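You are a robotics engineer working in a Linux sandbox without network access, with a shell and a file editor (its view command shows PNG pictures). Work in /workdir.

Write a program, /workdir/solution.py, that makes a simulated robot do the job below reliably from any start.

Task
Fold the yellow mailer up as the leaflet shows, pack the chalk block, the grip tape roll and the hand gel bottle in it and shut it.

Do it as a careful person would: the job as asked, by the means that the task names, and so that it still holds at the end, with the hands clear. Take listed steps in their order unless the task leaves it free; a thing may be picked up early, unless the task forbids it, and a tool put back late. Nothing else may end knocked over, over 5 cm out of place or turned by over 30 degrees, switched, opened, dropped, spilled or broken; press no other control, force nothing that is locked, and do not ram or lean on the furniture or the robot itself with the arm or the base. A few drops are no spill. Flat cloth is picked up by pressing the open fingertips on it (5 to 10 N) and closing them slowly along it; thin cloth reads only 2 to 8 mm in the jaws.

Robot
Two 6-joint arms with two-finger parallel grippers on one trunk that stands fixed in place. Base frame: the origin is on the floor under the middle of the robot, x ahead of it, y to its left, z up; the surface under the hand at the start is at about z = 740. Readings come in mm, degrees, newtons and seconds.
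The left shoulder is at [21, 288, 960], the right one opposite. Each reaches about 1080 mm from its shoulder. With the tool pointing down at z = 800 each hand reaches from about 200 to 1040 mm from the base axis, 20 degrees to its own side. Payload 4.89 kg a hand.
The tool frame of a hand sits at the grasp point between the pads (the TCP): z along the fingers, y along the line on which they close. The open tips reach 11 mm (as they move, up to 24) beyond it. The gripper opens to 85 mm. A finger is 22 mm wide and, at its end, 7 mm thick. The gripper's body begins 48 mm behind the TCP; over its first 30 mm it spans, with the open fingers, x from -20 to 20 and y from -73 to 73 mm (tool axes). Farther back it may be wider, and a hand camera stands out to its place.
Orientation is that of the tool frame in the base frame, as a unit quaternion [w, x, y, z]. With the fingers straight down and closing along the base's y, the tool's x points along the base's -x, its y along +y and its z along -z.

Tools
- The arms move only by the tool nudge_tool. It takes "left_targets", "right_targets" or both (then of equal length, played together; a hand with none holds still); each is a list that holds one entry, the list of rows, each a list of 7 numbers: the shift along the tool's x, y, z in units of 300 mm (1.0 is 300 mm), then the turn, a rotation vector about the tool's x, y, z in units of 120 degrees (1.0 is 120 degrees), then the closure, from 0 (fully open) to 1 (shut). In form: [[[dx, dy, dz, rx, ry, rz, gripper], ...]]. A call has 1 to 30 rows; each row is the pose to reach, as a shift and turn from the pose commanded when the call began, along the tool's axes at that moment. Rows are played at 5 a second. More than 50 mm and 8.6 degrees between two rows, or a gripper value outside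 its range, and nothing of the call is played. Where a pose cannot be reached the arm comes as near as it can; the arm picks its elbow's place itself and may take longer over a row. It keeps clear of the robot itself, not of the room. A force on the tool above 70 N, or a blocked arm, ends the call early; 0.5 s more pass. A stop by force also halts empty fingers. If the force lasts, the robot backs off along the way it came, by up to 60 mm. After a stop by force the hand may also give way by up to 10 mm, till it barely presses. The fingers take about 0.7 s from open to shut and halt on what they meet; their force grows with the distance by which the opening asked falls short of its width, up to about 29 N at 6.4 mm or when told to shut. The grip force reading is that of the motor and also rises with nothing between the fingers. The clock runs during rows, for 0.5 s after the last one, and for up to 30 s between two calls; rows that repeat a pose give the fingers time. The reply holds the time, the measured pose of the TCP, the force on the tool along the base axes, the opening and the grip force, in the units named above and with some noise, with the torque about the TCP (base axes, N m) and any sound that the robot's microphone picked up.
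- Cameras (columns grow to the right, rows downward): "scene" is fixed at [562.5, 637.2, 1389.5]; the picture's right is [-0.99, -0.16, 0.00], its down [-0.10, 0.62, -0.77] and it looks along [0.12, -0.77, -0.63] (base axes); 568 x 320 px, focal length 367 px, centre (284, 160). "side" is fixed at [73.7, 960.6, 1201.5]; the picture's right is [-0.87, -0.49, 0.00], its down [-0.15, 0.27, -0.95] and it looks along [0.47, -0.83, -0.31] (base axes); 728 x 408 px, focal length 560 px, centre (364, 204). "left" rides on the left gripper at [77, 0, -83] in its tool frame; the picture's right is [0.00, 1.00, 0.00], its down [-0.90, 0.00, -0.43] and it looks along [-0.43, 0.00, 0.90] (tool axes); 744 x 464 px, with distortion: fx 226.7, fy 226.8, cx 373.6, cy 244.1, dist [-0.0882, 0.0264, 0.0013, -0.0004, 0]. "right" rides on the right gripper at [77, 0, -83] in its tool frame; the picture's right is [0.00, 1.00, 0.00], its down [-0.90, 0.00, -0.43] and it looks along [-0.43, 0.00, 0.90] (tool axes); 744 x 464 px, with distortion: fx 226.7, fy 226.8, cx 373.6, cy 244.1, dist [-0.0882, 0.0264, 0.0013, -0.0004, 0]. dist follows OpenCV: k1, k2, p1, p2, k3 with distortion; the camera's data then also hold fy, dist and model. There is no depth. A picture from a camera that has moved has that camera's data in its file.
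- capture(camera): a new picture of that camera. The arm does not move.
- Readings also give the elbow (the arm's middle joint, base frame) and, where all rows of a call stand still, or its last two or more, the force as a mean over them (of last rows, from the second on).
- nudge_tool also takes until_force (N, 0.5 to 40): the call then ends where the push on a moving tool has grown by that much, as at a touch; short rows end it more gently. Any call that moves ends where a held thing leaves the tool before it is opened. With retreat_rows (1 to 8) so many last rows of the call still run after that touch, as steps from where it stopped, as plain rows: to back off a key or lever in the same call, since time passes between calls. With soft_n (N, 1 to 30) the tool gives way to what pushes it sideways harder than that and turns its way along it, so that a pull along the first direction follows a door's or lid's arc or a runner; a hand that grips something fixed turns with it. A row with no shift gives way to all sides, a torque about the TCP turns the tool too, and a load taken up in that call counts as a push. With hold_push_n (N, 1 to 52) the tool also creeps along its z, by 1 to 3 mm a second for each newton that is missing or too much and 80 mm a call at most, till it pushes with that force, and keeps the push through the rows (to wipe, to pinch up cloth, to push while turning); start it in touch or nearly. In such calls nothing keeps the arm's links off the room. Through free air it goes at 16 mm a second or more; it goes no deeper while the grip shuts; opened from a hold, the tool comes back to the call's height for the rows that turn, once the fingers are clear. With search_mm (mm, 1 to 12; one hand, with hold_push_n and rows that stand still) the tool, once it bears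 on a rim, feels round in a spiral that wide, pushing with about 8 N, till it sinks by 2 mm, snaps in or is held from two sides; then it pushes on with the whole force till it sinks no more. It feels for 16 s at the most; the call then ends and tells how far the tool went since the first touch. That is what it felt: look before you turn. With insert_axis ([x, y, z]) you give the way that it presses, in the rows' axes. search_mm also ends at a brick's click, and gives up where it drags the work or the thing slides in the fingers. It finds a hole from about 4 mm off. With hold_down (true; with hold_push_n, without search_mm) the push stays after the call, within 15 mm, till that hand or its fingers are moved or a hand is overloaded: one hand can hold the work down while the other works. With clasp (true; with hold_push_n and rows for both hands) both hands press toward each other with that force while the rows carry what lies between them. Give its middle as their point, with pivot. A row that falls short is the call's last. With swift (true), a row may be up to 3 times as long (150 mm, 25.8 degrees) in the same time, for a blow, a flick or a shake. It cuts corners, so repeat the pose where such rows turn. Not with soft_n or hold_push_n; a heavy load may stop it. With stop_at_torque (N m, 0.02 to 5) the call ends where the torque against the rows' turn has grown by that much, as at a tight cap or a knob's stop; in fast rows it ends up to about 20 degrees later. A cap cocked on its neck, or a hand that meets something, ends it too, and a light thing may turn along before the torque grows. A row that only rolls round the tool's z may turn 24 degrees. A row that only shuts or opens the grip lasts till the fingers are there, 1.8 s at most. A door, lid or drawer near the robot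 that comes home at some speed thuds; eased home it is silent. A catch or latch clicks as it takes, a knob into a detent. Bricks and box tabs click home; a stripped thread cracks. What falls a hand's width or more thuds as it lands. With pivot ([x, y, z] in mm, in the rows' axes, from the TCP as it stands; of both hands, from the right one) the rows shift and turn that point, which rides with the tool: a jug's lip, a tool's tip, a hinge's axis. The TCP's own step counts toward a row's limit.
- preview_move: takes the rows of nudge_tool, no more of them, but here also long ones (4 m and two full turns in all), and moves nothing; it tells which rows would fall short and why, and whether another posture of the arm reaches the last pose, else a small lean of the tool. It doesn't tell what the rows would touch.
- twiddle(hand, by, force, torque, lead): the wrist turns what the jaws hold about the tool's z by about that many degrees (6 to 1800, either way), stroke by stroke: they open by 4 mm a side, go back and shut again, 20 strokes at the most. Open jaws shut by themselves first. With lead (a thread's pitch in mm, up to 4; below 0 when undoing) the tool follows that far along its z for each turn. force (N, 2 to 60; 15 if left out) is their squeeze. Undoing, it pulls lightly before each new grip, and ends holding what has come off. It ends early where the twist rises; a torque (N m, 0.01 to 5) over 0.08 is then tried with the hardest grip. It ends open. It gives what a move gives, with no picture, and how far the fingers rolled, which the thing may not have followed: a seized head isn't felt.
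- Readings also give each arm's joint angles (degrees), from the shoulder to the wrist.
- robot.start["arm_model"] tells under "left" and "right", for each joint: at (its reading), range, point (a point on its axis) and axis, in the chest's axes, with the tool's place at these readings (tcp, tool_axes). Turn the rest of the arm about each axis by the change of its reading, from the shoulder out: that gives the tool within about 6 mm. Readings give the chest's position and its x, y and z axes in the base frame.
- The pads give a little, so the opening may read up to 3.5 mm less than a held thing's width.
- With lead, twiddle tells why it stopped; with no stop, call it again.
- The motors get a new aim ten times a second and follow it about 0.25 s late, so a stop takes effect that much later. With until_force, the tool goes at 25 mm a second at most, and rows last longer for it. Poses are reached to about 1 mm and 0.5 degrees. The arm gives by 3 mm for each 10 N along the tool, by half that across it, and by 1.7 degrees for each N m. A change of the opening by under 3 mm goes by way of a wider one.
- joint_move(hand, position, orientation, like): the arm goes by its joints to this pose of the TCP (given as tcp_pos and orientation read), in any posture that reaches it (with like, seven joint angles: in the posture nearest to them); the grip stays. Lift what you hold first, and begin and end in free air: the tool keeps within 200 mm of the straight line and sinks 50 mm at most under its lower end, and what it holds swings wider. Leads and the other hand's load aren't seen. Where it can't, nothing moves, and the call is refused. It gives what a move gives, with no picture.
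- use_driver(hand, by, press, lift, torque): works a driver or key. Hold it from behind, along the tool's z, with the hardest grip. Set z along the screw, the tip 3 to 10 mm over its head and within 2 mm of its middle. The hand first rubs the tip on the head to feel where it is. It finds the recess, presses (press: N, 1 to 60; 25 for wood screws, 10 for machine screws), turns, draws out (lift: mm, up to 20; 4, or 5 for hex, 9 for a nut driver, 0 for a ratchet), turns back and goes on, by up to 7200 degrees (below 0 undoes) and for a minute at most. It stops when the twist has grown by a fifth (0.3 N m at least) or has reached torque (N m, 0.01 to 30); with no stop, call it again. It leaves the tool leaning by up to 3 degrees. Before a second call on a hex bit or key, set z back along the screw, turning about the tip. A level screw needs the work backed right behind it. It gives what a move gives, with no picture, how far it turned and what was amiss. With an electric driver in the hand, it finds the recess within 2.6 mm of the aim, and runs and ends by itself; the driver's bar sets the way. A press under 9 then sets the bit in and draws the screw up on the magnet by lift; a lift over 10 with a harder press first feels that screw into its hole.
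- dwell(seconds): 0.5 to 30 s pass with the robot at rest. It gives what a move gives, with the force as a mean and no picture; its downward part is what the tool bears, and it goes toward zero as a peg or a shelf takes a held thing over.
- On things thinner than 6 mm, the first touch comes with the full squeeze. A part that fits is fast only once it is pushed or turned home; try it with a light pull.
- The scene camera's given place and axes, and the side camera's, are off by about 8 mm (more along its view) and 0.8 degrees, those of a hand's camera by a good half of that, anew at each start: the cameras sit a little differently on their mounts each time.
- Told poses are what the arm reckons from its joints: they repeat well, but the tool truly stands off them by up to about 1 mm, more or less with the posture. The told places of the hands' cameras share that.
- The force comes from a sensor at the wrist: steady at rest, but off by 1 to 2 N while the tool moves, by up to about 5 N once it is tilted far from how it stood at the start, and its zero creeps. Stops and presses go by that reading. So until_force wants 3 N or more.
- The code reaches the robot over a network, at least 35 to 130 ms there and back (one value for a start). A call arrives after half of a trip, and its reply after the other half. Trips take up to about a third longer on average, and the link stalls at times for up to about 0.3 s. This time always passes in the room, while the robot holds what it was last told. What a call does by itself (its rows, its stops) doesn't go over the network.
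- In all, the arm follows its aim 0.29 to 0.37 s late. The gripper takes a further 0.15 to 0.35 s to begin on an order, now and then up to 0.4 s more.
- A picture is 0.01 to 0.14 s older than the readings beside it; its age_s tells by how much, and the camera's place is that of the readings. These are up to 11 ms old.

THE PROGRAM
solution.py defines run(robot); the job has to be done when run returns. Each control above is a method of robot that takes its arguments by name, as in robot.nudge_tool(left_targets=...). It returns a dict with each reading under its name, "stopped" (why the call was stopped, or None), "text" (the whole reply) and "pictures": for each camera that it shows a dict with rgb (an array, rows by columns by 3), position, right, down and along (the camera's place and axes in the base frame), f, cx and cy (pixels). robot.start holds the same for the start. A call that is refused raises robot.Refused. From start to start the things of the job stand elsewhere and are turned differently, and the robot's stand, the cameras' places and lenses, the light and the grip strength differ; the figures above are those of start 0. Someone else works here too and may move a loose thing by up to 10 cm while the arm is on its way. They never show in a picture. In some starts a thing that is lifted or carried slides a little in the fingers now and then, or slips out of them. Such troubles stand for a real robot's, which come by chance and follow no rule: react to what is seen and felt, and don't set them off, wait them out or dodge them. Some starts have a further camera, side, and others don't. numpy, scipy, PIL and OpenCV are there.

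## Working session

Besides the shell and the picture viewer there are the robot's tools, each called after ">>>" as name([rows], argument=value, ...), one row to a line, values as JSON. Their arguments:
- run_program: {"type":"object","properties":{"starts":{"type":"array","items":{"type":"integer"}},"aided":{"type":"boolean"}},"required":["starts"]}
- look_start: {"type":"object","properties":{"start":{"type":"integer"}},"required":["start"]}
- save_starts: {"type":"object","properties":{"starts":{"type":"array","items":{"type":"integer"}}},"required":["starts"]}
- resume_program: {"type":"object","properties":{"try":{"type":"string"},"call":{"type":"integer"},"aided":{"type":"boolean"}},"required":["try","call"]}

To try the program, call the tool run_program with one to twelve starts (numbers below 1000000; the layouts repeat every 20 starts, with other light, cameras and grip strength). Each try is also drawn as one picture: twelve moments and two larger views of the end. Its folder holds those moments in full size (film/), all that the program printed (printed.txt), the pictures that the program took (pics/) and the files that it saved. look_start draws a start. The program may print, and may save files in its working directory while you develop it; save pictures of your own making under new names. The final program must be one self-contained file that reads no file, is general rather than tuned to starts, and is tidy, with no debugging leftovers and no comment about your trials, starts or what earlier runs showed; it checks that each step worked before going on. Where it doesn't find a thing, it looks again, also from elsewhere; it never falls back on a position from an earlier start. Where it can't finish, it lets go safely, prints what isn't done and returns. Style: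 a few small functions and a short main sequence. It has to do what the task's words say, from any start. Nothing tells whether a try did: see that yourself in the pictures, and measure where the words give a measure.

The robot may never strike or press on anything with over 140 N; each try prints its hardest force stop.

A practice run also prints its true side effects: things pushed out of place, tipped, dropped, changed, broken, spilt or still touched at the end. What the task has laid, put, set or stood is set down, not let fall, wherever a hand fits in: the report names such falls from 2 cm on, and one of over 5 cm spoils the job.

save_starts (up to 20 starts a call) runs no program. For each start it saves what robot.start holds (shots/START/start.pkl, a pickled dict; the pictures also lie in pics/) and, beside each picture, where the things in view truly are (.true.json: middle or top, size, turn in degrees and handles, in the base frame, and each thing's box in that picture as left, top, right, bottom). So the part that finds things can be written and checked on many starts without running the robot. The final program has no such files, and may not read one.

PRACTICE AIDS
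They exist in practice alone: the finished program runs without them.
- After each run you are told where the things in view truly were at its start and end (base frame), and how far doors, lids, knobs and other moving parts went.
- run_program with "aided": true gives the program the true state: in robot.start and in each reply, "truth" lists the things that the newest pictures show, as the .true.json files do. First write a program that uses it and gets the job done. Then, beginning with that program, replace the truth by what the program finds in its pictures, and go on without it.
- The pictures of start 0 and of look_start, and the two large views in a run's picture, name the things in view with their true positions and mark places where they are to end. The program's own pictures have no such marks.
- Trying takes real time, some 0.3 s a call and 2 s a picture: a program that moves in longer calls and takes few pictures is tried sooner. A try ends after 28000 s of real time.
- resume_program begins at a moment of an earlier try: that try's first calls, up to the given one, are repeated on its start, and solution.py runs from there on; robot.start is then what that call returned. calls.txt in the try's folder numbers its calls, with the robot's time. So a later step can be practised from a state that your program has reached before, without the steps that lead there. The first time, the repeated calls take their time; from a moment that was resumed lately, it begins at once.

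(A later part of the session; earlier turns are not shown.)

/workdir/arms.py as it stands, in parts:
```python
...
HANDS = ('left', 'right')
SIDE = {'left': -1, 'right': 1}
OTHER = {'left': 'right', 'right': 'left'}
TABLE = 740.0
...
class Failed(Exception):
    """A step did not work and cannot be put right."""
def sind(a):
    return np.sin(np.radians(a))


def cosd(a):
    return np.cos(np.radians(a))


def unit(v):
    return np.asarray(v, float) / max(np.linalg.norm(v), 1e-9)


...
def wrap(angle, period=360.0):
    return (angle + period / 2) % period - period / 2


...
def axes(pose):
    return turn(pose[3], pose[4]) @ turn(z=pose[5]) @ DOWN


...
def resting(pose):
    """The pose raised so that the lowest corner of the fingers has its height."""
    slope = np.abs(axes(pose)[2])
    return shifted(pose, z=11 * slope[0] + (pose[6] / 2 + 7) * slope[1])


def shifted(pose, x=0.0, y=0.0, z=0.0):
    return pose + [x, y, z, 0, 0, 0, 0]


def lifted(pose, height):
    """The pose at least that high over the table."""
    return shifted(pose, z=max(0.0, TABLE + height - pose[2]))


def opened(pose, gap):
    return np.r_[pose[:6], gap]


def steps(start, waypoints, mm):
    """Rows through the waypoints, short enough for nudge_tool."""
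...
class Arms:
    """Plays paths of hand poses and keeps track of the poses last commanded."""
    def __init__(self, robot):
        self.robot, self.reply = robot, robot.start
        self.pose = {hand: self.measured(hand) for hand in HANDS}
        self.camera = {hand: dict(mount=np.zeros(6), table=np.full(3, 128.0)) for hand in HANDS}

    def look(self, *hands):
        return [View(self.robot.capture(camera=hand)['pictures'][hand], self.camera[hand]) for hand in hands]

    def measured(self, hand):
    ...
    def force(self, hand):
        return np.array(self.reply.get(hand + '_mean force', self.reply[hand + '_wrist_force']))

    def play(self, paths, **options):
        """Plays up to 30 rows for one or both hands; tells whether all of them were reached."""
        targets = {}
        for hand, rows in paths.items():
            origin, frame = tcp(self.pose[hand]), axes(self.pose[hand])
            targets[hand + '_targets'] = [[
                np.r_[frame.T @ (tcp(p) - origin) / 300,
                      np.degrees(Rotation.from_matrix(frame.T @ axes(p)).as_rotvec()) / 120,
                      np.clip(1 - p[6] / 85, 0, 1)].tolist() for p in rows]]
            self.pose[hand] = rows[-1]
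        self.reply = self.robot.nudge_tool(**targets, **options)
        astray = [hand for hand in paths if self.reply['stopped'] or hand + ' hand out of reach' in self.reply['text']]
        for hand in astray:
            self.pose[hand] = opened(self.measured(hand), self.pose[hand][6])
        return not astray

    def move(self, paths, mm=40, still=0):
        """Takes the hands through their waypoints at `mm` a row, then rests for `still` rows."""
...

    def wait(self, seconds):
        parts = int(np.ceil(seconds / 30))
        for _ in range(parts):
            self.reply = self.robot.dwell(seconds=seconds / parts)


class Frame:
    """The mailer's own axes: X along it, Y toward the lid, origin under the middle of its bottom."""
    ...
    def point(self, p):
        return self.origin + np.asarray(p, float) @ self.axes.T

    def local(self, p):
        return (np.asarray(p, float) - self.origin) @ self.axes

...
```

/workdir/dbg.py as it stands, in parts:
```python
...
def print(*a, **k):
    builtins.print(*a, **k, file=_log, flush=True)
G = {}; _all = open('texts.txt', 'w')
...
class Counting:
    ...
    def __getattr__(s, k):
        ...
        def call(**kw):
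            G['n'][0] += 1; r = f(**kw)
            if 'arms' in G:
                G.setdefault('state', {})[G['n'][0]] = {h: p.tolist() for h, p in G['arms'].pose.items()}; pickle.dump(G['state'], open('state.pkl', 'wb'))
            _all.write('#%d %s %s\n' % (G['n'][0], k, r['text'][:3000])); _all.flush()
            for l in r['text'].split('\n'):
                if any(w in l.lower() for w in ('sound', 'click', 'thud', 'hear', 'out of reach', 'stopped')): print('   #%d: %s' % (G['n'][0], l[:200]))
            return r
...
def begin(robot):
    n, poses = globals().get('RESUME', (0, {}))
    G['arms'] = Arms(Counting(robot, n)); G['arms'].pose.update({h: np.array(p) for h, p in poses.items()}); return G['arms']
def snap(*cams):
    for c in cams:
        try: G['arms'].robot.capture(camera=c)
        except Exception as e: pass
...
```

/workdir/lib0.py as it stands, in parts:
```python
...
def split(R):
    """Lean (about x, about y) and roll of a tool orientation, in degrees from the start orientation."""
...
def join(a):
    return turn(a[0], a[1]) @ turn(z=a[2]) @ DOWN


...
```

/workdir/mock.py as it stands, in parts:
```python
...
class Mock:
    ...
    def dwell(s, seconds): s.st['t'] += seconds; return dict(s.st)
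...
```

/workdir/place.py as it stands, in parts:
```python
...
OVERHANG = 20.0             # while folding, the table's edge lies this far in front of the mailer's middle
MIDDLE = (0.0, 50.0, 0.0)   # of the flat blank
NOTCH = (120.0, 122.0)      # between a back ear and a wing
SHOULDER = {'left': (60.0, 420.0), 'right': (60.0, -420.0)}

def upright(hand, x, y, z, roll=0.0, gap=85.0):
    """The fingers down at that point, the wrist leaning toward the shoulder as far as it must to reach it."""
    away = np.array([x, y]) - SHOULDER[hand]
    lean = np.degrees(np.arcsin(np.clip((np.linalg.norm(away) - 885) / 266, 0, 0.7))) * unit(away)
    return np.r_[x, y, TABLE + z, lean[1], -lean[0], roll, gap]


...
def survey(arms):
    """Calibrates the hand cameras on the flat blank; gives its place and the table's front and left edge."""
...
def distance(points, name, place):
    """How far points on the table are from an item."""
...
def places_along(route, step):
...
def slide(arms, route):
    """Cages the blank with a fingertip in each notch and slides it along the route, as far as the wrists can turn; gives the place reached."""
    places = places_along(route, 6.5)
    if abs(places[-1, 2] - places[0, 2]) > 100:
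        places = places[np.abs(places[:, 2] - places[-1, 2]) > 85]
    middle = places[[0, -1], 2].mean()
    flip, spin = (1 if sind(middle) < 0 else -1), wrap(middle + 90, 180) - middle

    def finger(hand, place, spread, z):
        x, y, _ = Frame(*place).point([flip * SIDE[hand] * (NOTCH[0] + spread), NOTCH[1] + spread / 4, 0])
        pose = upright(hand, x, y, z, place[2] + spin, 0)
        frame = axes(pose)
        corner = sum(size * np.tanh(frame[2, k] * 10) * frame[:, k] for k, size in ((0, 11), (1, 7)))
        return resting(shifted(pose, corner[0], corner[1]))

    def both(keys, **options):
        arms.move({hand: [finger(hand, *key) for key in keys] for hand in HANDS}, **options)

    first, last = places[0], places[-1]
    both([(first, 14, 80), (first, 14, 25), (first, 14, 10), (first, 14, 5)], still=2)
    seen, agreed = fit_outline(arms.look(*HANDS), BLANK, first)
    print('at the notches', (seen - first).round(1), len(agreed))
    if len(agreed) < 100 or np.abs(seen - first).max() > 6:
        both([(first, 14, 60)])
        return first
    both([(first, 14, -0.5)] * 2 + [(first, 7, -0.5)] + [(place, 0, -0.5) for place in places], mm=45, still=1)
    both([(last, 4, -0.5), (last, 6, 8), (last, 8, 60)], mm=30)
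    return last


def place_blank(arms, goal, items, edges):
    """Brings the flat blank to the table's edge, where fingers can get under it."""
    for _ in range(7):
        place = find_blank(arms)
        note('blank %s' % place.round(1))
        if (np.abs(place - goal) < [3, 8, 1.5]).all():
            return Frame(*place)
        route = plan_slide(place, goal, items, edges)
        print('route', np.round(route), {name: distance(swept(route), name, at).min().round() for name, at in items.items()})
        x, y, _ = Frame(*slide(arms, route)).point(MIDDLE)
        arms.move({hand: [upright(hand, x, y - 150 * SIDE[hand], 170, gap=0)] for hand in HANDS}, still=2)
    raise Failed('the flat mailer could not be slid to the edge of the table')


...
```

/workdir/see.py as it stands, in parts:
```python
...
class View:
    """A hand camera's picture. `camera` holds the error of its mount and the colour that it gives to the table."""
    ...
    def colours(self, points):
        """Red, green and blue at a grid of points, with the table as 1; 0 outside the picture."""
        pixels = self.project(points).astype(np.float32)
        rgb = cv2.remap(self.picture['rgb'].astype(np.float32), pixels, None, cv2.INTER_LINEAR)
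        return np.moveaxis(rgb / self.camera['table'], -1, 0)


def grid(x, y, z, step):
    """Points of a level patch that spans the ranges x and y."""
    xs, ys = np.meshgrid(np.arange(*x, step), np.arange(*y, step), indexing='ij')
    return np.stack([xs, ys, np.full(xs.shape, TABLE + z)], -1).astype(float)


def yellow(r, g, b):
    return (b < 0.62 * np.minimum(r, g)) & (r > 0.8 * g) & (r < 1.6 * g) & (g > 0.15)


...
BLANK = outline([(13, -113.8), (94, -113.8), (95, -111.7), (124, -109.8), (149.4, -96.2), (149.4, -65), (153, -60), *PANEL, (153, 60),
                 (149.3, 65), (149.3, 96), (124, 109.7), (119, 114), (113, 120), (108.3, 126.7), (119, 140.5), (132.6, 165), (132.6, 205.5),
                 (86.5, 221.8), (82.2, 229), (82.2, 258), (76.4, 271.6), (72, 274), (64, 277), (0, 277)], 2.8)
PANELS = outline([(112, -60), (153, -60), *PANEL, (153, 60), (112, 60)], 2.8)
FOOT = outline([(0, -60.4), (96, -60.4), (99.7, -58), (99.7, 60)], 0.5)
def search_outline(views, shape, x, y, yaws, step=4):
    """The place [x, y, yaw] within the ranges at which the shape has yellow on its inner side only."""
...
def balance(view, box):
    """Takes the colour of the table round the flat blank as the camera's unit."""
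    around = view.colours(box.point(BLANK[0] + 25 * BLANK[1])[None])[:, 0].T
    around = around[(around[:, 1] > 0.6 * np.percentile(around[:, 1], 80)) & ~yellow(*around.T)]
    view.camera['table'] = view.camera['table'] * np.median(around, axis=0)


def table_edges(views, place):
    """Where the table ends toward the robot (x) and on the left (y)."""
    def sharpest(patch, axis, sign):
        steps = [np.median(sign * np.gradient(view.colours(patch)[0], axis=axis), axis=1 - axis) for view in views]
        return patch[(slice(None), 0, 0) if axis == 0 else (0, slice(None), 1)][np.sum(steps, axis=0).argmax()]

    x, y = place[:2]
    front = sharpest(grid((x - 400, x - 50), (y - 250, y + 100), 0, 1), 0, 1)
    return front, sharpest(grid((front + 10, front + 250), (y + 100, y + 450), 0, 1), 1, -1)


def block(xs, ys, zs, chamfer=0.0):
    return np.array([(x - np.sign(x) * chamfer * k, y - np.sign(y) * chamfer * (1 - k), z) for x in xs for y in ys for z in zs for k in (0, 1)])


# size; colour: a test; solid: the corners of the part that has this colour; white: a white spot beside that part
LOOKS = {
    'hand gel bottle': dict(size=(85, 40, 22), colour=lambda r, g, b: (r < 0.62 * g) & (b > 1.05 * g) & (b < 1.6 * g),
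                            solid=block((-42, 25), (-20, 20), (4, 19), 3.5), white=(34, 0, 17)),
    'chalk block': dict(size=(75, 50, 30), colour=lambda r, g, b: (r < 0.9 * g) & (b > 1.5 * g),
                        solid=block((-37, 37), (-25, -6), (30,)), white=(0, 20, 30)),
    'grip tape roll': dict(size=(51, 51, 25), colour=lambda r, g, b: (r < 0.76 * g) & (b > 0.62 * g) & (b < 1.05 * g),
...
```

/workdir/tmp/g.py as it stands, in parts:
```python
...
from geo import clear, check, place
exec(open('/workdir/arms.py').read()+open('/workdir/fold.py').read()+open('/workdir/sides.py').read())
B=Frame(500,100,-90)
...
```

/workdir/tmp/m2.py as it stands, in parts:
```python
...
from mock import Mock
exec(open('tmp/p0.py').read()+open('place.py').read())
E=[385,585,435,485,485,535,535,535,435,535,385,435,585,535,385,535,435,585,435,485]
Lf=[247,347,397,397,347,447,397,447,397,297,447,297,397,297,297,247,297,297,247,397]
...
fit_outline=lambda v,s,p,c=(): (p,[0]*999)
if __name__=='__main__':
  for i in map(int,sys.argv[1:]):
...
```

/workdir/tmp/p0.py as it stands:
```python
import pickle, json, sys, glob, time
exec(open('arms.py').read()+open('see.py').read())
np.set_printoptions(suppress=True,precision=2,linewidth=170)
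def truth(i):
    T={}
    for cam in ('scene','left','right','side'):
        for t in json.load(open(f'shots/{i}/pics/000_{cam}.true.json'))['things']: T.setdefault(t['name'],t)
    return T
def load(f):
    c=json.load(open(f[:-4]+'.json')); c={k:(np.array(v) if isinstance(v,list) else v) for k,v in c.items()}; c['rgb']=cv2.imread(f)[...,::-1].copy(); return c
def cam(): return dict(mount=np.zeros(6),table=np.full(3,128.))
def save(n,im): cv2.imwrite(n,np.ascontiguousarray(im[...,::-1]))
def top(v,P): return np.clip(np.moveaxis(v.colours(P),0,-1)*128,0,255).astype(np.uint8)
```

View /workdir/tmp/sheet.png

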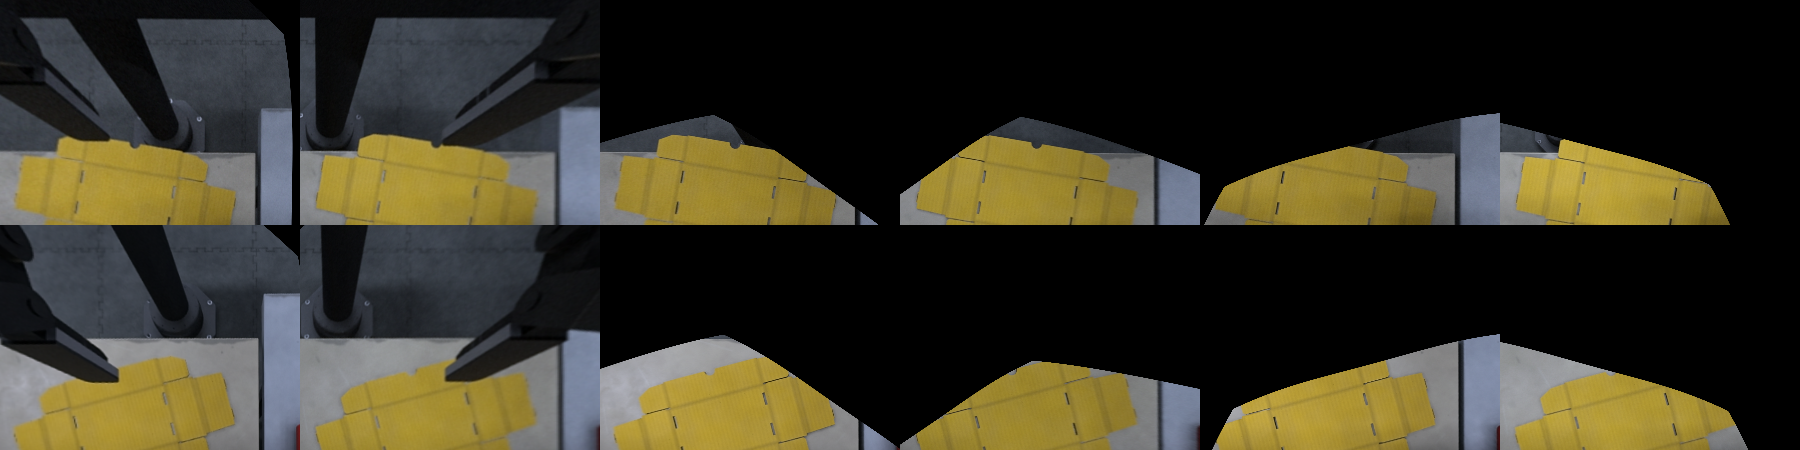

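```bash
cd /workdir; mkdir -p old; cp *.py old/; python3 - <<'E'
s=open('see.py').read()
a=s.index('def table_edges'); b=s.index('def block(')
s=s[:a]+'''def table_edges(views, place):
    """Where the table ends toward the robot (x) and on the left (y)."""
    def border(patch):
        """The first row of the patch that is table."""
        rise = 0
        for view in views:
            r, g, b = view.colours(patch)
            bare = ~yellow(r, g, b) & (r > 0.03)
            rise = rise + (np.clip(r[4:] - r[:-4], 0, 0.5) * bare[4:] * bare[:-4]).sum(1)
        return patch[rise.argmax() + 2, 0]

    x, y = place[:2]
    front = border(grid((x - 380, x - 40), (y - 400, y + 150), 0, 1))[0] - 1.5
    return front, border(grid((front + 10, front + 250), (y + 100, y + 450), 0, 1).swapaxes(0, 1)[::-1])[1]


'''+s[b:]
open('see.py','w').write(s)
s=open('place.py').read()
s=s.replace("table_edges(views, place)","table_edges(views[:2], place)").replace("NOTCH = (120.0, 122.0) ","NOTCH = (121.5, 122.3) ").replace("len(agreed) < 100","len(agreed) < 50")
open('place.py','w').write(s)
E
cat > tmp/p7.py <<'E'
exec(open('tmp/p0.py').read())
for i in (0,3,7,8,10,12):
    m=truth(i)['yellow mailer']; p=np.array([*m['centre'][:2],m['yaw']])
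    C={h:cam() for h in HANDS}; fs=sorted(glob.glob(f'runs/035_start{i}/pics/*t.png')); V=[View(load(f),C['left' if 'left' in f else 'right']) for f in fs if not '/000' in f][2:8]
    for v in V[:2]: balance(v,Frame(*p))
    q,good=fit_outline(V,BLANK,np.array(p),list(C.values())); print(i,np.array(table_edges(V[:2],q)),np.array(table_edges(V[:1],q)),np.array(table_edges(V[1:2],q)))
E
python3 tmp/p7.py
cat > fold.py <<'E'


# ---------------------------------------------------------------- folding the walls and ears
CARD = 2.8          # thickness
WALL_Y = 59.0       # front and back crease
SIDE_X = 98.3       # side creases
EAR_X = 94.8        # ear creases
HEIGHT = 55.0       # walls, crease to crease


def beside(box, hand):
    """A pose clear of the mailer, from which the hand's camera sees its side."""
    return box.pose(hand, 165, -15, 125, out=20)


def relocate(arms, box, shape, *hands):
    """Finds the mailer anew by the parts of its outline that lie on the table; the given hands go beside it for that."""
    for rise in (0, 70):
        arms.move({hand: [shifted(beside(box, hand), z=rise)] for hand in hands}, still=2)
        views = arms.look(*HANDS)
        place, agreed = fit_outline(views, shape, box.place)
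        seen(place, agreed)
        if len(agreed) > 30 and np.ptp(agreed[:, 1]) > 80:
            return Frame(*place), views
    raise Failed('the mailer is not where it was left')


def lies_flat(views, box, x, y):
    """Whether card still covers the table on both sides at that point of the blank."""
    spots = box.point([[(x, y, CARD), (-x, y, CARD)]])
    return all(np.any([yellow(*view.colours(spots))[0] for view in views], axis=0))


def hold_down(arms, box, hand, x=45.0, y=15.0, over=85.0, depth=13.0, **lean):
    """Presses the card on the table with the closed fingers."""
    spot = resting(box.pose(hand, x, y, CARD, **{'out': 30, **lean}))
    arms.move({hand: [shifted(spot, z=over), shifted(spot, z=12)]}, still=3)
    before = arms.force(hand)
    arms.move({hand: [shifted(spot, z=-depth)]}, mm=5, still=3)
    push = arms.force(hand) - before
    if push[2] < 0.8 * depth or arms.measured(hand)[2] > spot[2] + 3:
        raise Failed('the holding hand is not on the flat card')
    arms.move({hand: [shifted(arms.pose[hand], *(0.45 * push[:2]))]}, still=2)
    note('held', hand)


def hold_inside(arms, box, hand):
    """Holds the bottom down with the hand turned so that it fits between the folded ears."""
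    hold_down(arms, box, hand, 30, -5, depth=7, out=25, roll=90)


def let_go(arms, hand, height=100.0):
    here = arms.pose[hand]
    arms.move({hand: [shifted(here, z=7), shifted(here, z=14), lifted(here, height)]})


def behind(box, hand, contact, normal, reach, **lean):
    """The closed fingers behind a panel: they touch its edge at `contact`, `reach` mm from their ends."""
    pose = box.pose(hand, *contact, **lean)
    frame = axes(pose)
    normal = box.axes @ (np.array(normal) * [SIDE[hand], 1, 1])
    across = unit(normal - (normal @ frame[:, 2]) * frame[:, 2])
    thickness = 11 * abs(across @ frame[:, 0]) + 12 * abs(across @ frame[:, 1])
    return shifted(pose, *(reach * frame[:, 2] - thickness * across))


def against(box, hand, contact, normal, **lean):
    """The closed fingers with their end on a panel at `contact`, on the side to which `normal` points."""
    pose = box.pose(hand, *contact, **lean)
    normal = box.axes @ (np.array(normal) * [SIDE[hand], 1, 1])
    x, y, z = axes(pose).T @ normal
    return shifted(pose, *(normal * (CARD / 2 + 11 * abs(x) + max(7 * abs(y), 12.7 * abs(y) + 4 * z))))


def fold_back_wall(arms, box):
    """Rocks the blank over the table's edge, gets a finger under the lid and bends the back wall far over with it."""
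    def rocker(tilt):
        return resting(box.pose('right', 45, -OVERHANG - 68 * cosd(tilt) - 11, CARD - 68 * sind(tilt), out=30))

    def under(angle, x=83.0):
        contact = (x, WALL_Y + 191 * cosd(angle), 191 * sind(angle))
        return behind(box, 'left', contact, (0, -sind(angle), cosd(angle)), 27, out=52, back=19, roll=-70)

    def on_back(angle, r):
        part = np.interp(r, [46, 180], [0, 1])
        contact = (60 * part, WALL_Y + r * cosd(angle), CARD / 2 + r * sind(angle))
        return against(box, 'left', contact, (0, sind(angle), -cosd(angle)), out=25 + 25 * part, back=15, roll=-70)

    def swing(start, end, step):
        arms.move({'left': [under(a) for a in np.arange(start, end, step)] + [under(end)]}, still=2)

    arms.move({'right': [shifted(rocker(0), z=70), shifted(rocker(0), z=10)], 'left': [shifted(under(20, 125), z=50), under(20, 120)]})
    arms.move({'right': [rocker(0), rocker(7), rocker(14)]}, mm=5)
    arms.move({'left': [under(16.5, 105), under(16.5), under(19)]}, mm=15)
    note('under', 'right', 'left')
    arms.move({'right': [shifted(rocker(14), z=15), shifted(rocker(0), z=25)]})
    hold_down(arms, box, 'right', 40, 15, over=25, back=-10)
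    swing(19, 85, 1.3)
    note('85', 'right', 'left')
    swing(80, 38, -7)
    let_go(arms, 'right', 35)
    hold_down(arms, box, 'right', 145, 2, over=25)
    swing(40, 75, 5)
    swing(75, 130, 1.3)
    down = [on_back(130, r) for r in (180, 140, 90, 46)]
    arms.move({'left': down}, mm=15)
    arms.move({'left': [on_back(a, 46) for a in range(133, 155, 3)]}, still=2)
    note('back 154', 'right', 'left')
    arms.wait(13)
    arms.move({'left': [on_back(140, 46)] + down[::-1]}, mm=20)
    swing(125, 80, -7)
    arms.move({'left': [under(66, 130), box.pose('left', 190, 60, 220, out=35)]})
    let_go(arms, 'right')
    note('back done')


def fold_front_wall(arms, box):
    def pushing(angle, r=44.0):
        return box.pose('right', 55, -WALL_Y - r * cosd(angle) - 5, r * sind(angle) - 5, back=-35, roll=90)

    hold_down(arms, box, 'left')
    arms.move({'right': [box.pose('right', 55, -140, 60, back=-35, roll=90), box.pose('right', 55, -132, -22, back=-35, roll=90)]})
    arms.move({'right': [pushing(-20)] + [pushing(a) for a in (*range(-5, 130, 12), *range(132, 154, 3))]}, mm=15, still=2)
    note('front 150', 'right', 'left')
    arms.wait(13)
    arms.move({'right': [pushing(a) for a in range(140, 49, -15)] + [box.pose('right', 110, -110, 90, back=-25, roll=40)]})
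    note('front released', 'right', 'left')


def ear_pose(box, hand, end, angle, wall=87.0, r=40.0):
    """The finger behind an ear of the front (end = -1) or the back wall (end = 1)."""
    up, inward = np.array([0, end * cosd(wall), sind(wall)]), np.array([0, -end * sind(wall), cosd(wall)])
    along = np.array([1.0, 0, 0])
    contact = [EAR_X, end * WALL_Y, CARD / 2] + 13 * up + r * (cosd(angle) * along + sind(angle) * inward)
    if end > 0:
        lean = dict(out=np.interp(angle, [45, 90, 150], [42, 28, 12]), back=np.interp(angle, [45, 120], [0, -12]))
    else:
        lean = dict(out=np.interp(angle, [0, 60, 150], [10, 18, 12]))
    pose = against(box, hand, contact, sind(angle) * along - cosd(angle) * inward, **lean)
    return shifted(pose, z=max(0.0, resting(box.pose(hand, 0, 0, CARD + 4, **lean))[2] - pose[2]))


def fold_ears(arms, box, hand):
    away = box.axes @ [SIDE[hand] * 35, 0, 75]
    for end in (-1, 1):
        there = [ear_pose(box, hand, end, angle) for angle in range(-18, 151, 12)]
        back = [ear_pose(box, hand, end, angle) for angle in range(135, 59, -15)]
        arms.move({hand: [shifted(there[0], *away), *there]}, still=12)
        note('ear', hand)
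        arms.move({hand: [*back, shifted(back[-1], *away)]})
E
cat > sides.py <<'E'


# ---------------------------------------------------------------- rolling the side walls
def square_walls(arms, box, hand):
    """Nudges the front and the back wall upright, so that the ears lie low enough for the side walls."""
    def at(x, y, z):
        return box.pose(hand, x, y, z, out=25)

    arms.move({hand: [at(190, 60, 130), at(190, 108, 125), at(118, 108, 120), at(118, 90, 120), at(118, 75, 120), at(118, 60, 120)]}, mm=25, still=2)
    note('back nudged', hand)
    arms.move({hand: [at(118, 80, 120), at(118, 100, 120), at(190, 100, 125), at(170, -90, 100), at(60, -90, 85), at(60, -90, 46)]}, mm=30)
    arms.move({hand: [at(60, -70, 46)]}, mm=5, still=2)
    note('front nudged', hand)
    arms.move({hand: [at(60, -80, 46), at(60, -90, 50), at(60, -90, 90)]})


def side_under(box, hand, angle, r=88.0):
    contact = (SIDE_X + r * cosd(angle), -55.5, r * sind(angle))
    return behind(box, hand, contact, (-sind(angle), 0, cosd(angle)), np.interp(angle, [20, 70], [30, 24]),
                  back=np.interp(angle, [30, 90], [-34, -27]), out=np.interp(angle, [25, 90], [-5, 10]))


def side_over(box, hand, angle, d=42.0):
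    """The finger on the inner wall, which is turned by `angle` from pointing straight up."""
    top = np.array([SIDE_X - 6.7 * sind(angle / 2), 0, CARD / 2 + HEIGHT + 6.7 * cosd(angle / 2)])
    contact = top + d * np.array([-sind(angle), 0, cosd(angle)]) + [0, np.interp(angle, [0, 50], [-35, -5]), 0]
    return against(box, hand, contact, (cosd(angle), 0, sind(angle)), out=np.interp(angle, [0, 40, 80], [18, 10, 0]),
                   back=np.interp(angle, [0, 50], [-22, 0]))


def astride(box, hand, inner_x, inner_z, out, gap):
    """The jaws across the side wall, given by the end of the inner pad."""
    return box.pose(hand, inner_x + gap / 2 * cosd(out), -5, inner_z - gap / 2 * sind(out), out=out, gap=gap)


def roll_side(arms, box, hand):
    """Raises a side wall from under its overhanging corner, rolls the inner wall over and pinches the tabs home."""
    start = side_under(box, hand, -4)
    arms.move({hand: [shifted(start, *(box.axes @ [0, -22, 110])), shifted(start, *(box.axes @ [0, -22, 0]))]})
    arms.move({hand: [side_under(box, hand, a) for a in range(-4, 89, 4)]}, mm=12, still=1)
    note('side up', hand)
    arms.move({hand: [side_over(box, hand, a) for a in range(0, 86, 5)]}, mm=8, still=1)
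    note('side over', hand)
    down = (51, 65, 0, 20), (51, 64, 0, 40), (51, 63, 0, 56), (51, 56, 12, 56), (52, 42, 15, 56), (55, 30, 15, 52)
    arms.move({hand: [astride(box, hand, *k) for k in down for _ in range(2)]}, mm=6)
    note('astride', hand)
    let_go(arms, OTHER[hand])
    arms.heard = ''
    shut = (62, 27, 8, 42), (68, 26, 4, 35), (74, 26, 2, 28), (80, 26, 0, 21), (85, 26, 0, 16), (88, 26, 0, 12), (91.5, 26, 0, 6.5)
    arms.move({hand: [astride(box, hand, *k) for k in shut for _ in range(3)]}, still=2)
    note('pinched', hand)
    arms.move({hand: [astride(box, hand, 91.5, 12, 0, 6.5)]}, mm=2, still=3)
    note('slid', hand)
    arms.move({hand: [astride(box, hand, 82, 12, 0, 26)] * 4 + [astride(box, hand, 82, 72, 0, 26)]}, mm=25)
    arms.move({hand: [box.pose(hand, 95, 10, 72)] * 3 + [box.pose(hand, 95, 10, 62)]})
    arms.move({hand: [box.pose(hand, 95, 10, 49)]}, mm=2, still=3)
    note('pressed', hand)
    arms.move({hand: [box.pose(hand, 95, 10, 60), box.pose(hand, 95, -5, 75)]}, mm=6, still=2)
    note('seated', hand)
    if 'click' not in arms.heard:
        raise Failed(f'the tabs of the {hand} wall did not click home')


def drag_box(arms, box, goal, hand):
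    """Draws the box to `goal` by the hand's side wall and lets go of it."""
    def grip(frame, z, gap):
        return frame.pose(hand, 95, -5, z, gap=gap)

    arms.move({hand: [grip(box, 75, 30)] * 3 + [grip(box, 30, 30)] + [grip(box, 30, 0)] * 5}, mm=25)
    if not 5 < arms.reply[hand + '_grip_width'] < 14:
        raise Failed('the side wall is not between the fingers')
    arms.move({hand: [grip(box, 31.5, 0), grip(goal, 31.5, 0), grip(goal, 30, 0)]}, mm=15, still=1)
    note('dragged', hand)
    arms.move({hand: [grip(goal, 30, 30)] * 5 + [grip(goal, 120, 30)]})
    return goal


def left_side_place(box):
    """Where the left arm has room for its elbow while it works from in front of the table."""
    x, y = SHOULDER['left']
    room = np.sqrt(max(0.0, 320 ** 2 - (box.place[0] - 185 - x) ** 2))
    return Frame(box.place[0], min(box.place[1], y - 186 - room), -90)


def fold_box(arms, box, edge):
    """Steps 2 to 5 of the leaflet."""
    left_panel = PANELS[:, PANELS[0, :, 0] < 0]
    fold_back_wall(arms, box)
    box, views = relocate(arms, box, PANELS, *HANDS)
    if lies_flat(views, box, 125, 200):
        raise Failed('the back wall did not stay up')
    fold_front_wall(arms, box)
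    box, views = relocate(arms, box, PANELS, 'right')
    if lies_flat(views, box, 130, -100):
        raise Failed('the front wall did not stay up')
    fold_ears(arms, box, 'right')
    for hand in ('right', 'left'):
        let_go(arms, OTHER[hand])
        box, _ = relocate(arms, box, PANELS, *HANDS)
        hold_inside(arms, box, hand)
        box, _ = relocate(arms, box, PANELS, OTHER[hand])
        if hand == 'right':
            fold_ears(arms, box, 'left')
    square_walls(arms, box, 'right')
    box, _ = relocate(arms, box, PANELS, 'right')
    roll_side(arms, box, 'right')
    box, _ = relocate(arms, box, left_panel, 'left')
    box = drag_box(arms, box, Frame(edge + OVERHANG, *left_side_place(box).place[1:]), 'right')
    hold_inside(arms, box, 'right')
    box, _ = relocate(arms, box, left_panel, 'left')
    roll_side(arms, box, 'left')
    arms.move({'right': [beside(box, 'right')]})
    return box
E
cat > pack.py <<'E'


# ---------------------------------------------------------------- packing
# height of the finger ends on the item, turn of the jaws in the box, where it is set down, X to which it is then pushed
PACKING = {'hand gel bottle': (6, 0, (-28, 7), -57),
           'chalk block': (13, 0, (14, 7), -9),
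           'grip tape roll': (13, 90, (49, -9), None)}


def packing_place(box, edges, items):
    """A place on the table for the open box, in easy reach of both hands and with room round every item."""
    def cost(goal):
        ends = [np.abs(Frame(*goal).local([*at[:2], TABLE])[:2] - [0, 12]) - [132, 74] for at in items.values()]
        way = np.vstack([Frame(*p).point(grid((-100, 101), (-62, 63), -TABLE, 25)) for p in places_along([box.place, goal], 20)])
        margins = [np.linalg.norm(np.maximum(end, 0)) - 120 for end in ends] + [distance(way, name, at).min() - 20 for name, at in items.items()]
        return abs(goal[1] - 20) + abs(goal[0] - 620) / 2 + np.sum(np.minimum(margins, 0) ** 2)

    return Frame(*min((np.array([x, y, -90]) for x in np.arange(max(edges[0] + 80, 540), edges[0] + 240, 20)
                       for y in np.arange(-20, edges[1] - 190, 20)), key=cost))


def find_box(arms, box):
    """Finds the folded box by the foot of its walls."""
    for _ in range(3):
        arms.move({hand: [lifted(arms.pose[hand], 130), box.pose(hand, 200, -70, 130, out=20)] for hand in HANDS}, still=2)
        views = arms.look(*HANDS)
        place, agreed = fit_outline(views, FOOT, box.place)
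        seen(place, agreed)
        if len(agreed) > 0.8 * len(FOOT[0]):
            return Frame(*place)
        x, y, yaw = box.place
        box = Frame(*search_outline(views, FOOT, (x - 120, x + 120), (y - 120, y + 120), np.arange(yaw - 45, yaw + 46, 3)))
    raise Failed('the box is not where it was left')


def grasp_pose(name, place, z, gap):
    """The right hand across the item, its camera toward its shoulder."""
    away = place[:2] - SHOULDER['right']
    roll = np.degrees(np.arctan2(away[1], away[0]))
    if LOOKS[name]['white']:
        roll += wrap(place[2] - roll, 180)
    return upright('right', *place[:2], z, roll, gap, reach=900)


def pick(arms, name, place, edges, floor=0.0):
    """Grips the item that was last seen at `place` and lifts it a little; gives the hand's pitch on it."""
    height, width = PACKING[name][0] + floor, LOOKS[name]['size'][1]
    for _ in range(6):
        arms.move({'right': [lifted(arms.pose['right'], 110), grasp_pose(name, place, 110, 85), grasp_pose(name, place, 62, 85)]}, still=2)
        views = arms.look('right')
        aimed, place = place, find_item(arms, name, edges, views)
        print('item', name, aimed.round(1), place.round(1), G_item(name))
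        if np.abs(grasp_pose(name, place, 62, 85) - arms.pose['right']).max() > 8:
            continue
        low = grasp_pose(name, place, height, width + 14)
        if not arms.touch('right', [grasp_pose(name, place, 48, width + 14), low], 10):
            arms.move({'right': [opened(low, width - 7)]}, still=4)
            arms.move({'right': [shifted(arms.pose['right'], z=6)]}, still=1)
            note('gripped', 'right')
            if holds(arms, name):
                return low[3:5] @ [-sind(low[5]), cosd(low[5])]
            arms.move({'right': [opened(low, width + 14)]}, still=4)
    raise Failed(f'the {name} could not be gripped')


def holds(arms, name):
    return abs(arms.reply['right_grip_width'] - LOOKS[name]['size'][1] + 1.5) < 4


def pack_item(arms, box, name, place, edges):
    (height, spin, put, push), width = PACKING[name], LOOKS[name]['size'][1]

    def inside(x, z, gap, pitch=0.0):
        return box.pose('right', x, put[1], z, out=-pitch * sind(spin), back=pitch * cosd(spin), roll=spin, gap=gap)

    pitch = pick(arms, name, place, edges)
    tight, loose = width - 7, width + 7
    arms.move({'right': [lifted(arms.pose['right'], 85), inside(235, 85, tight, pitch), inside(put[0], 85, tight, pitch)]}, mm=30)
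    note('over', 'right')
    arms.move({'right': [inside(put[0], height + 30, tight, pitch)]}, mm=20)
    arms.touch('right', [inside(put[0], height - 2, tight, pitch)], 4)
    note('down', 'right')
    free = opened(arms.pose['right'], loose)
    arms.move({'right': [free] * 5 + [lifted(free, 75)]}, mm=20)
    if push is not None:
        start, end = put[0] + width / 2 + 21, push + width / 2 + 12.5
        arms.move({'right': [inside(start, 70, 0)] * 4 + [inside(start, 15, 0)]}, mm=20)
        arms.move({'right': [inside(start, 8, 0), inside(end, 8, 0), inside(end, 8, 0), inside(end + 6, 10, 0)]}, mm=6)
    arms.move({'right': [lifted(arms.pose['right'], 110), box.pose('right', 235, 0, 110, gap=40)]})
    note('packed', 'right')
E
cat > lid.py <<'E'


# ---------------------------------------------------------------- shutting the lid
HINGE = np.array([0.0, 65.3, 56.4])     # of the lid, on the back wall
LID = 114.5                             # crease to crease
OPEN = -6.0                             # the open lid's tilt toward the front


def along(tilt):
    return np.array([0.0, -sind(tilt), cosd(tilt)])


def outward(tilt):
    return np.array([0.0, cosd(tilt), sind(tilt)])


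def grip_wall(arms, box, hand):
    def grip(z, gap):
        return box.pose(hand, 95, -16, z, back=-36, gap=gap)

    arms.move({hand: [grip(130, 34), grip(60, 34), grip(42, 34)]}, mm=30, still=1)
    arms.move({hand: [grip(42, 0)]}, still=5)
    note('wall gripped', hand)
    if not 5 < arms.reply[hand + '_grip_width'] < 14:
        raise Failed('the side wall is not between the fingers')


def release_wall(arms, box, hand):
    loose = opened(arms.pose[hand], 30)
    arms.move({hand: [loose] * 4 + [shifted(loose, *(70 * box.axes @ along(36))), box.pose(hand, 200, -100, 130, back=-20, gap=30)]})


def fold_wing(arms, box, hand, far=150):
    def wing(angle):
        side = np.array([1.0, 0, 0])
        contact = HINGE + [86.5, 0, 0] + 52 * along(OPEN) + 35 * (cosd(angle) * side - sind(angle) * outward(OPEN))
        contact[1] -= np.interp(angle, [0, 20, 60, 110], [0, 14, 12, 0])
        return against(box, hand, contact, sind(angle) * side + cosd(angle) * outward(OPEN),
                       out=np.interp(angle, [45, 90, 150], [45, 35, 25]), back=np.interp(angle, [45, 140], [0, -25]))

    away = box.axes @ [SIDE[hand] * 60, 0, 20]
    arms.move({hand: [box.pose(hand, 200, 0, 130, out=30), shifted(wing(-18), *away), wing(-18)]})
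    arms.move({hand: [*map(wing, range(-10, far + 1, 10))]}, mm=10, still=16)
    note('wing', hand)
    arms.move({hand: [*map(wing, range(far - 15, 44, -15)), shifted(wing(45), *away)]})
    note('wing released', hand)


def bend_tuck(arms, box, hand):
    """Breaks the tuck's crease by gripping the flap and turning it forward."""
    crease = np.array([45.0, 66.0, HINGE[2] + LID])

    def gripping(angle, d, gap):
        return box.pose(hand, *(crease + d * along(angle)), back=-angle, roll=90, gap=gap)

    arms.move({hand: [box.pose(hand, 180, 50, 250, roll=70, gap=70), gripping(0, 80, 70), gripping(0, 14, 70)]}, mm=30, still=1)
    arms.move({hand: [gripping(0, 14, 0)]}, still=6)
    note('tuck gripped', hand)
    if not 1 < arms.reply[hand + '_grip_width'] < 6:
        raise Failed('the tuck flap is not between the fingers')
    arms.move({hand: [gripping(a, 14, 0) for a in range(0, 77, 4)]}, still=8)
    note('tuck bent', hand)
    arms.move({hand: [gripping(a, 14, 0) for a in range(70, 39, -6)] + [gripping(40, 14, 24)] * 4 + [gripping(40, 65, 24)]})
    note('tuck released', hand)


def press_wall(arms, box, hand):
    """Holds the box down by the top of a side wall, clear of the lid."""
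    spot = box.pose(hand, 103, 0, 56, out=25, roll=90)
    arms.move({hand: [shifted(spot, z=60), shifted(spot, z=10)]}, still=3)
    before = arms.force(hand)
    arms.move({hand: [shifted(spot, z=-10)]}, mm=4, still=3)
    push = arms.force(hand) - before
    if push[2] < 10:
        raise Failed('the holding hand is not on the side wall')
    arms.move({hand: [shifted(arms.pose[hand], *(0.45 * push[:2]))]}, still=2)
    note('wall pressed', hand)


def shut_lid(arms, box, hand, gap=44.0):
    def crease(tilt):
        return HINGE + [-25, np.interp(tilt, [20, 45], [-3, 0]), 0] + LID * along(tilt)

    def on_tuck(tilt, angle, lean):
        """The front finger's end on the tuck, which is turned by `angle` from the lid."""
        normal = outward(tilt + angle)
        sunk = min(ahead * -outward(lean) @ normal + up * along(lean) @ normal for ahead, up in ((-4, 0), (3, 0), (8.7, 4)))
        end = crease(tilt) + 35 * along(tilt + angle) + (CARD / 2 - sunk) * normal
        return box.pose(hand, *(end + (4 + gap / 2) * outward(lean)), back=-lean, roll=90, gap=gap)

    def on_lid(tilt, lean):
        """The rear finger's end on the lid."""
        end = crease(tilt) - 30 * along(tilt) + CARD / 2 * outward(tilt)
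        return box.pose(hand, *(end - gap / 2 * outward(lean)), back=-lean, roll=90, gap=gap)

    start = on_tuck(-14, 40, -8)
    arms.move({hand: [shifted(start, z=45)] * 3 + [start]}, mm=20)
    for k in ((-3, 40, -8), (6, 43, -8), (12, 50, -8), (16, 62, -8), (19, 76, -8), (21, 90, -10), (23, 100, -11), (35, 100, 1), (50, 100, 16), (60, 100, 26), (69, 100, 35)):
        arms.move({hand: [on_tuck(*k)]}, mm=4, still=1)
        note(str(k), hand)
        if np.linalg.norm(arms.force(hand)) > 20:
            raise Failed('the lid jams')
    for k in ((70, 33), (75, 18), (80, 6), (85, -4), (90, -8), (93, -8)):
        arms.move({hand: [on_lid(*k)]}, mm=3, still=2)
        note(str(k), hand)
    arms.wait(10)
    arms.move({hand: [on_lid(86, -8), on_lid(78, -8), on_lid(60, -8)]}, mm=6)
    note('shut', hand)


def shut_box(arms, box):
    """Steps 6 and 7 of the leaflet."""
    grip_wall(arms, box, 'right')
    fold_wing(arms, box, 'left')
    release_wall(arms, box, 'right')
    arms.move({'left': [box.pose('left', 170, -20, 140)]})
    grip_wall(arms, box, 'left')
    fold_wing(arms, box, 'right')
    bend_tuck(arms, box, 'right')
    release_wall(arms, box, 'left')
    place, agreed = fit_outline(arms.look('left'), FOOT, box.place)
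    seen(place, agreed)
    box = Frame(*place)
    press_wall(arms, box, 'left')
    shut_lid(arms, box, 'right')
    let_go(arms, 'left')
    return find_box(arms, box)
E
cat > main.py <<'E'


# ---------------------------------------------------------------- the job
def run(robot):
    arms = begin(robot)
    try:
        _, edges = survey(arms)
        views = []
        items = {name: find_item(arms, name, edges, views) for name in PACKING}
        keep(edges=edges, items=items)
        box = place_blank(arms, np.array([edges[0] + OVERHANG, edges[1] - 210, -90]), items, edges)
        box = fold_box(arms, box, edges[0])
        box = find_box(arms, drag_box(arms, box, packing_place(box, edges, items), 'left'))
        for name in PACKING:
            pack_item(arms, box, name, items[name], edges)
        shut_box(arms, find_box(arms, box))
        arms.wait(5); note('end')
    except Failed as e:
        print('FAILED', e); note('failed', 'left', 'right'); snap('left', 'right', 'scene')
E
python3 - <<'E'
s=open('arms.py').read()
s=s.replace("self.robot, self.reply = robot, robot.start","self.robot, self.reply, self.heard = robot, robot.start, ''")
s=s.replace('''        astray = [hand''','''        self.heard += ''.join(re.findall(r'heard: .*', self.reply['text']))
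        astray = [hand''')
s=s.replace('''    def wait(self, seconds):
        parts = int(np.ceil(seconds / 30))
        for _ in range(parts):
            self.reply = self.robot.dwell(seconds=seconds / parts)
''','''    def touch(self, hand, path, force):
        """Follows the path slowly till the hand meets something; tells whether it did."""
        return not self.play({hand: steps(self.pose[hand], path, 5)[:30]}, until_force=force)

    def wait(self, seconds):
        self.reply = self.robot.dwell(seconds=seconds)
''')
open('arms.py','w').write(s)
s=open('place.py').read()
s=s.replace("def upright(hand, x, y, z, roll=0.0, gap=85.0):","def upright(hand, x, y, z, roll=0.0, gap=85.0, reach=885.0):").replace("(np.linalg.norm(away) - 885)","(np.linalg.norm(away) - reach)")
open('place.py','w').write(s)
s=open('dbg.py').read()
s=s.replace("""G.setdefault('state', {})[G['n'][0]] = {h: p.tolist() for h, p in G['arms'].pose.items()};""","""G.setdefault('state', {})[G['n'][0]] = ({h: p.tolist() for h, p in G['arms'].pose.items()}, {h: {k: v.tolist() for k, v in c.items()} for h, c in G['arms'].camera.items()}, dict(KEPT));""")
s=s.replace("""    n, poses = globals().get('RESUME', (0, {}))
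""","""    n, (poses, cams, kept) = globals().get('RESUME', (0, ({}, {}, {}))); KEPT.update(kept)
""").replace("return G['arms']\ndef snap","G['arms'].camera.update({h: {k: np.array(v) for k, v in c.items()} for h, c in cams.items()}); return G['arms']\ndef snap")
s+='''KEPT = {}
def keep(**k):
    KEPT.update({a: ({n: np.array(v).tolist() for n, v in b.items()} if isinstance(b, dict) else np.array(b).tolist()) for a, b in k.items()})
def kept():
    return Frame(*KEPT['box']), KEPT['edges'], {n: np.array(v) for n, v in KEPT['items'].items()}
def seen(place, agreed):
    G['box'] = Frame(*place); keep(box=place); m = truth(G['arms'].reply).get('yellow mailer')
    print('#%d seen' % G['n'][0], place.round(1), len(agreed), m and (place - [*m['centre'][:2], m['yaw']]).round(1))
def G_item(name):
    t = truth(G['arms'].reply).get(name); return t and (t['centre'], t['yaw'])
'''
open('dbg.py','w').write(s)
E
sed -i "s/        note('blank %s' % place.round(1))/        seen(place, [])/" place.py
cat > tmp/m3.py <<'E'
import sys; sys.path.insert(0,'/workdir')
exec(open('tmp/m2.py').read().split("if __name__")[0]+''.join(open(f).read() for f in ('fold.py','sides.py','pack.py','lid.py')))
import builtins
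def note(t,*a): LAST[0]=t
LAST=['']
def seen(*a): pass
def G_item(n): return None
Arms.touch=lambda s,h,p,f: not s.play({h:steps(s.pose[h],p,20)})
relocate=lambda arms,box,shape,*hands: (arms.move({hand: [beside(box, hand)] for hand in hands}, still=2), (box,None))[1]
lies_flat=lambda *a: False
fit_outline=lambda v,s,p,c=(): (p,np.zeros((999,3)))
class NoFail(Exception): pass
import re as _re
src=''.join(open(f).read() for f in ('fold.py','sides.py','pack.py','lid.py')); src=_re.sub(r'raise Failed\(.*\)','pass',src).replace('def relocate','def _rel').replace('def lies_flat','def _lf').replace('def holds','def _h'); exec(src)
holds=lambda *a: True
import mock
mock.print=lambda *a: builtins.print('     after',LAST[0],*a)
for i in map(int,sys.argv[1:]):
    T=truth(i); P=lambda n: np.array([*T[n]['centre'][:2],T[n]['yaw']]); items={n:P(n) for n in LOOKS}; box=Frame(E[i]+20,Lf[i]-210,-90.); edges=(E[i],Lf[i])
    find_item=lambda a,n,*k: items[n]
    m=Mock(i,every=6); arms=Arms(m); builtins.print('==',i,edges); print=lambda *a:None
    arms.move({hand: [upright(hand, box.place[0]+50, box.place[1] - 150 * SIDE[hand], 170, gap=0)] for hand in HANDS})
    box=fold_box(arms,box,E[i]); g=packing_place(box,edges,items); builtins.print('  left side at',box.place.round(),'pack at',g.place)
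    box=find_box(arms,drag_box(arms,box,g,'left'))
    for n in PACKING: pack_item(arms,box,n,items[n],edges)
    shut_box(arms,find_box(arms,box)); builtins.print('  t',round(m.st['t']),m.n)
E
(timeout 550 python3 tmp/m3.py 0 10 17 > tmp/a.txt 2>&1 & timeout 550 python3 tmp/m3.py 5 12 3 > tmp/b.txt 2>&1; wait); cat tmp/a.txt tmp/b.txt | cut -c1-200
```

```text
0 [383.62 249.44] [383.62 250.44] [383.62 249.44]
3 [484.19 397.34] [485.19 398.34] [484.19 397.34]
7 [536.85 449.62] [536.85 449.62] [536.85 449.62]
8 [432.44 399.49] [433.44 399.49] [432.44 399.49]
10 [385.56 448.74] [385.56 449.74] [385.56 448.74]
12 [586.43 397.44] [586.43 397.44] [586.43 397.44]
== 0 (385, 247)
     after held #29 {'right near': ([121.0, -18.0, 936.0], 138)}
     after held #30 {'right near': ([228.0, -18.0, 973.0], 133)}
     after front 150 #31 {'right near': ([183.0, -73.0, 1071.0], 143)}
     after front nudged #62 {'right near': ([185.0, -126.0, 921.0], 150)}
     after front nudged #63 {'right near': ([213.0, -136.0, 992.0], 151)}
     after held #81 {'left near': ([185.0, 120.0, 921.0], 149)}
     after held #82 {'left near': ([213.0, 130.0, 992.0], 151)}
  left side at [405. -43. -90.] pack at [620  20 -90]
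  t 495 171
== 10 (385, 447)
     after held #29 {'right near': ([121.0, 182.0, 936.0], 106)}
     after held #30 {'right near': ([134.0, 182.0, 937.0], 105)}
     after front 150 #31 {'right near': ([183.0, 127.0, 1071.0], 112)}
     after held #45 {'left near': ([379.0, 361.0, 1016.0], 151)}
     after held #46 {'left near': ([379.0, 361.0, 1016.0], 151)}
     after ear #47 {'left near': ([372.0, 460.0, 1034.0], 151)}
     after ear #48 {'left near': ([377.0, 360.0, 1010.0], 152)}
     after ear #49 {'left near': ([377.0, 360.0, 1010.0], 152)}
     after ear #50 {'left near': ([371.0, 387.0, 1006.0], 154)}
     after front nudged #62 {'right near': ([185.0, 74.0, 921.0], 122)}
     after front nudged #63 {'right near': ([213.0, 64.0, 992.0], 122)}
     after held #81 {'left near': ([185.0, 120.0, 921.0], 149)}
     after held #82 {'left near': ([213.0, 130.0, 992.0], 151)}
  left side at [405. -43. -90.] pack at [620 200 -90]
     after wall pressed #151 {'right': (47, 6, (np.float64(34.0), np.float64(70.0), np.float64(0.0), np.float64(2.0), np.float64(76.0), np.float64(84.0), np.float64(-56.0)))}
     after wall pressed #152 {'right': (37, 0, (np.float64(34.0), np.float64(73.0), np.float64(0.0), np.float64(2.0), np.float64(76.0), np.float64(84.0), np.float64(-55.0)))}
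     after (-3, 40, -8) #153 {'right': (25, 0, (np.float64(35.0), np.float64(72.0), np.float64(0.0), np.float64(2.0), np.float64(73.0), np.float64(84.0), np.float64(-55.0)))}
     after (6, 43, -8) #154 {'right': (13, 0, (np.float64(36.0), np.float64(72.0), np.float64(0.0), np.float64(2.0), np.float64(71.0), np.float64(85.0), np.float64(-54.0)))}
     after (12, 50, -8) #155 {'right': (5, 0, (np.float64(37.0), np.float64(73.0), np.float64(0.0), np.float64(2.0), np.float64(69.0), np.float64(85.0), np.float64(-53.0)))}
  t 501 171
== 17 (585, 297)
  left side at [605.  87. -90.] pack at [665  20 -90]
     after wall pressed #151 {'right': (6, 6, (np.float64(23.0), np.float64(68.0), np.float64(0.0), np.float64(2.0), np.float64(64.0), np.float64(87.0), np.float64(-67.0)))}
  t 497 171
== 5 (535, 447)
     after held #81 {'left near': ([335.0, 318.0, 921.0], 152)}
     after held #82 {'left near': ([363.0, 328.0, 992.0], 151)}
  left side at [555. 155. -90.] pack at [615 160 -90]
     after wall pressed #151 {'right': (30, 6, (np.float64(32.0), np.float64(69.0), np.float64(0.0), np.float64(2.0), np.float64(71.0), np.float64(85.0), np.float64(-58.0)))}
     after wall pressed #152 {'right': (20, 0, (np.float64(32.0), np.float64(72.0), np.float64(0.0), np.float64(2.0), np.float64(72.0), np.float64(85.0), np.float64(-57.0)))}
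     after (-3, 40, -8) #153 {'right': (7, 0, (np.float64(34.0), np.float64(71.0), np.float64(0.0), np.float64(2.0), np.float64(68.0), np.float64(85.0), np.float64(-57.0)))}
  t 499 171
== 12 (585, 397)
  left side at [605. 187. -90.] pack at [665  60 -90]
     after wall pressed #151 {'right': (18, 6, (np.float64(25.0), np.float64(68.0), np.float64(0.0), np.float64(2.0), np.float64(67.0), np.float64(86.0), np.float64(-65.0)))}
     after wall pressed #152 {'right': (7, 0, (np.float64(25.0), np.float64(71.0), np.float64(0.0), np.float64(2.0), np.float64(68.0), np.float64(86.0), np.float64(-65.0)))}
  t 497 171
== 3 (485, 397)
     after held #81 {'left near': ([285.0, 211.0, 921.0], 150)}
     after held #82 {'left near': ([313.0, 221.0, 992.0], 151)}
  left side at [505.  47. -90.] pack at [625 160 -90]
     after wall pressed #151 {'right': (34, 6, (np.float64(32.0), np.float64(69.0), np.float64(0.0), np.float64(2.0), np.float64(72.0), np.float64(85.0), np.float64(-58.0)))}
     after wall pressed #152 {'right': (24, 0, (np.float64(32.0), np.float64(72.0), np.float64(0.0), np.float64(2.0), np.float64(73.0), np.float64(85.0), np.float64(-58.0)))}
     after (-3, 40, -8) #153 {'right': (11, 0, (np.float64(33.0), np.float64(72.0), np.float64(0.0), np.float64(2.0), np.float64(69.0), np.float64(85.0), np.float64(-57.0)))}
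  t 500 171
```

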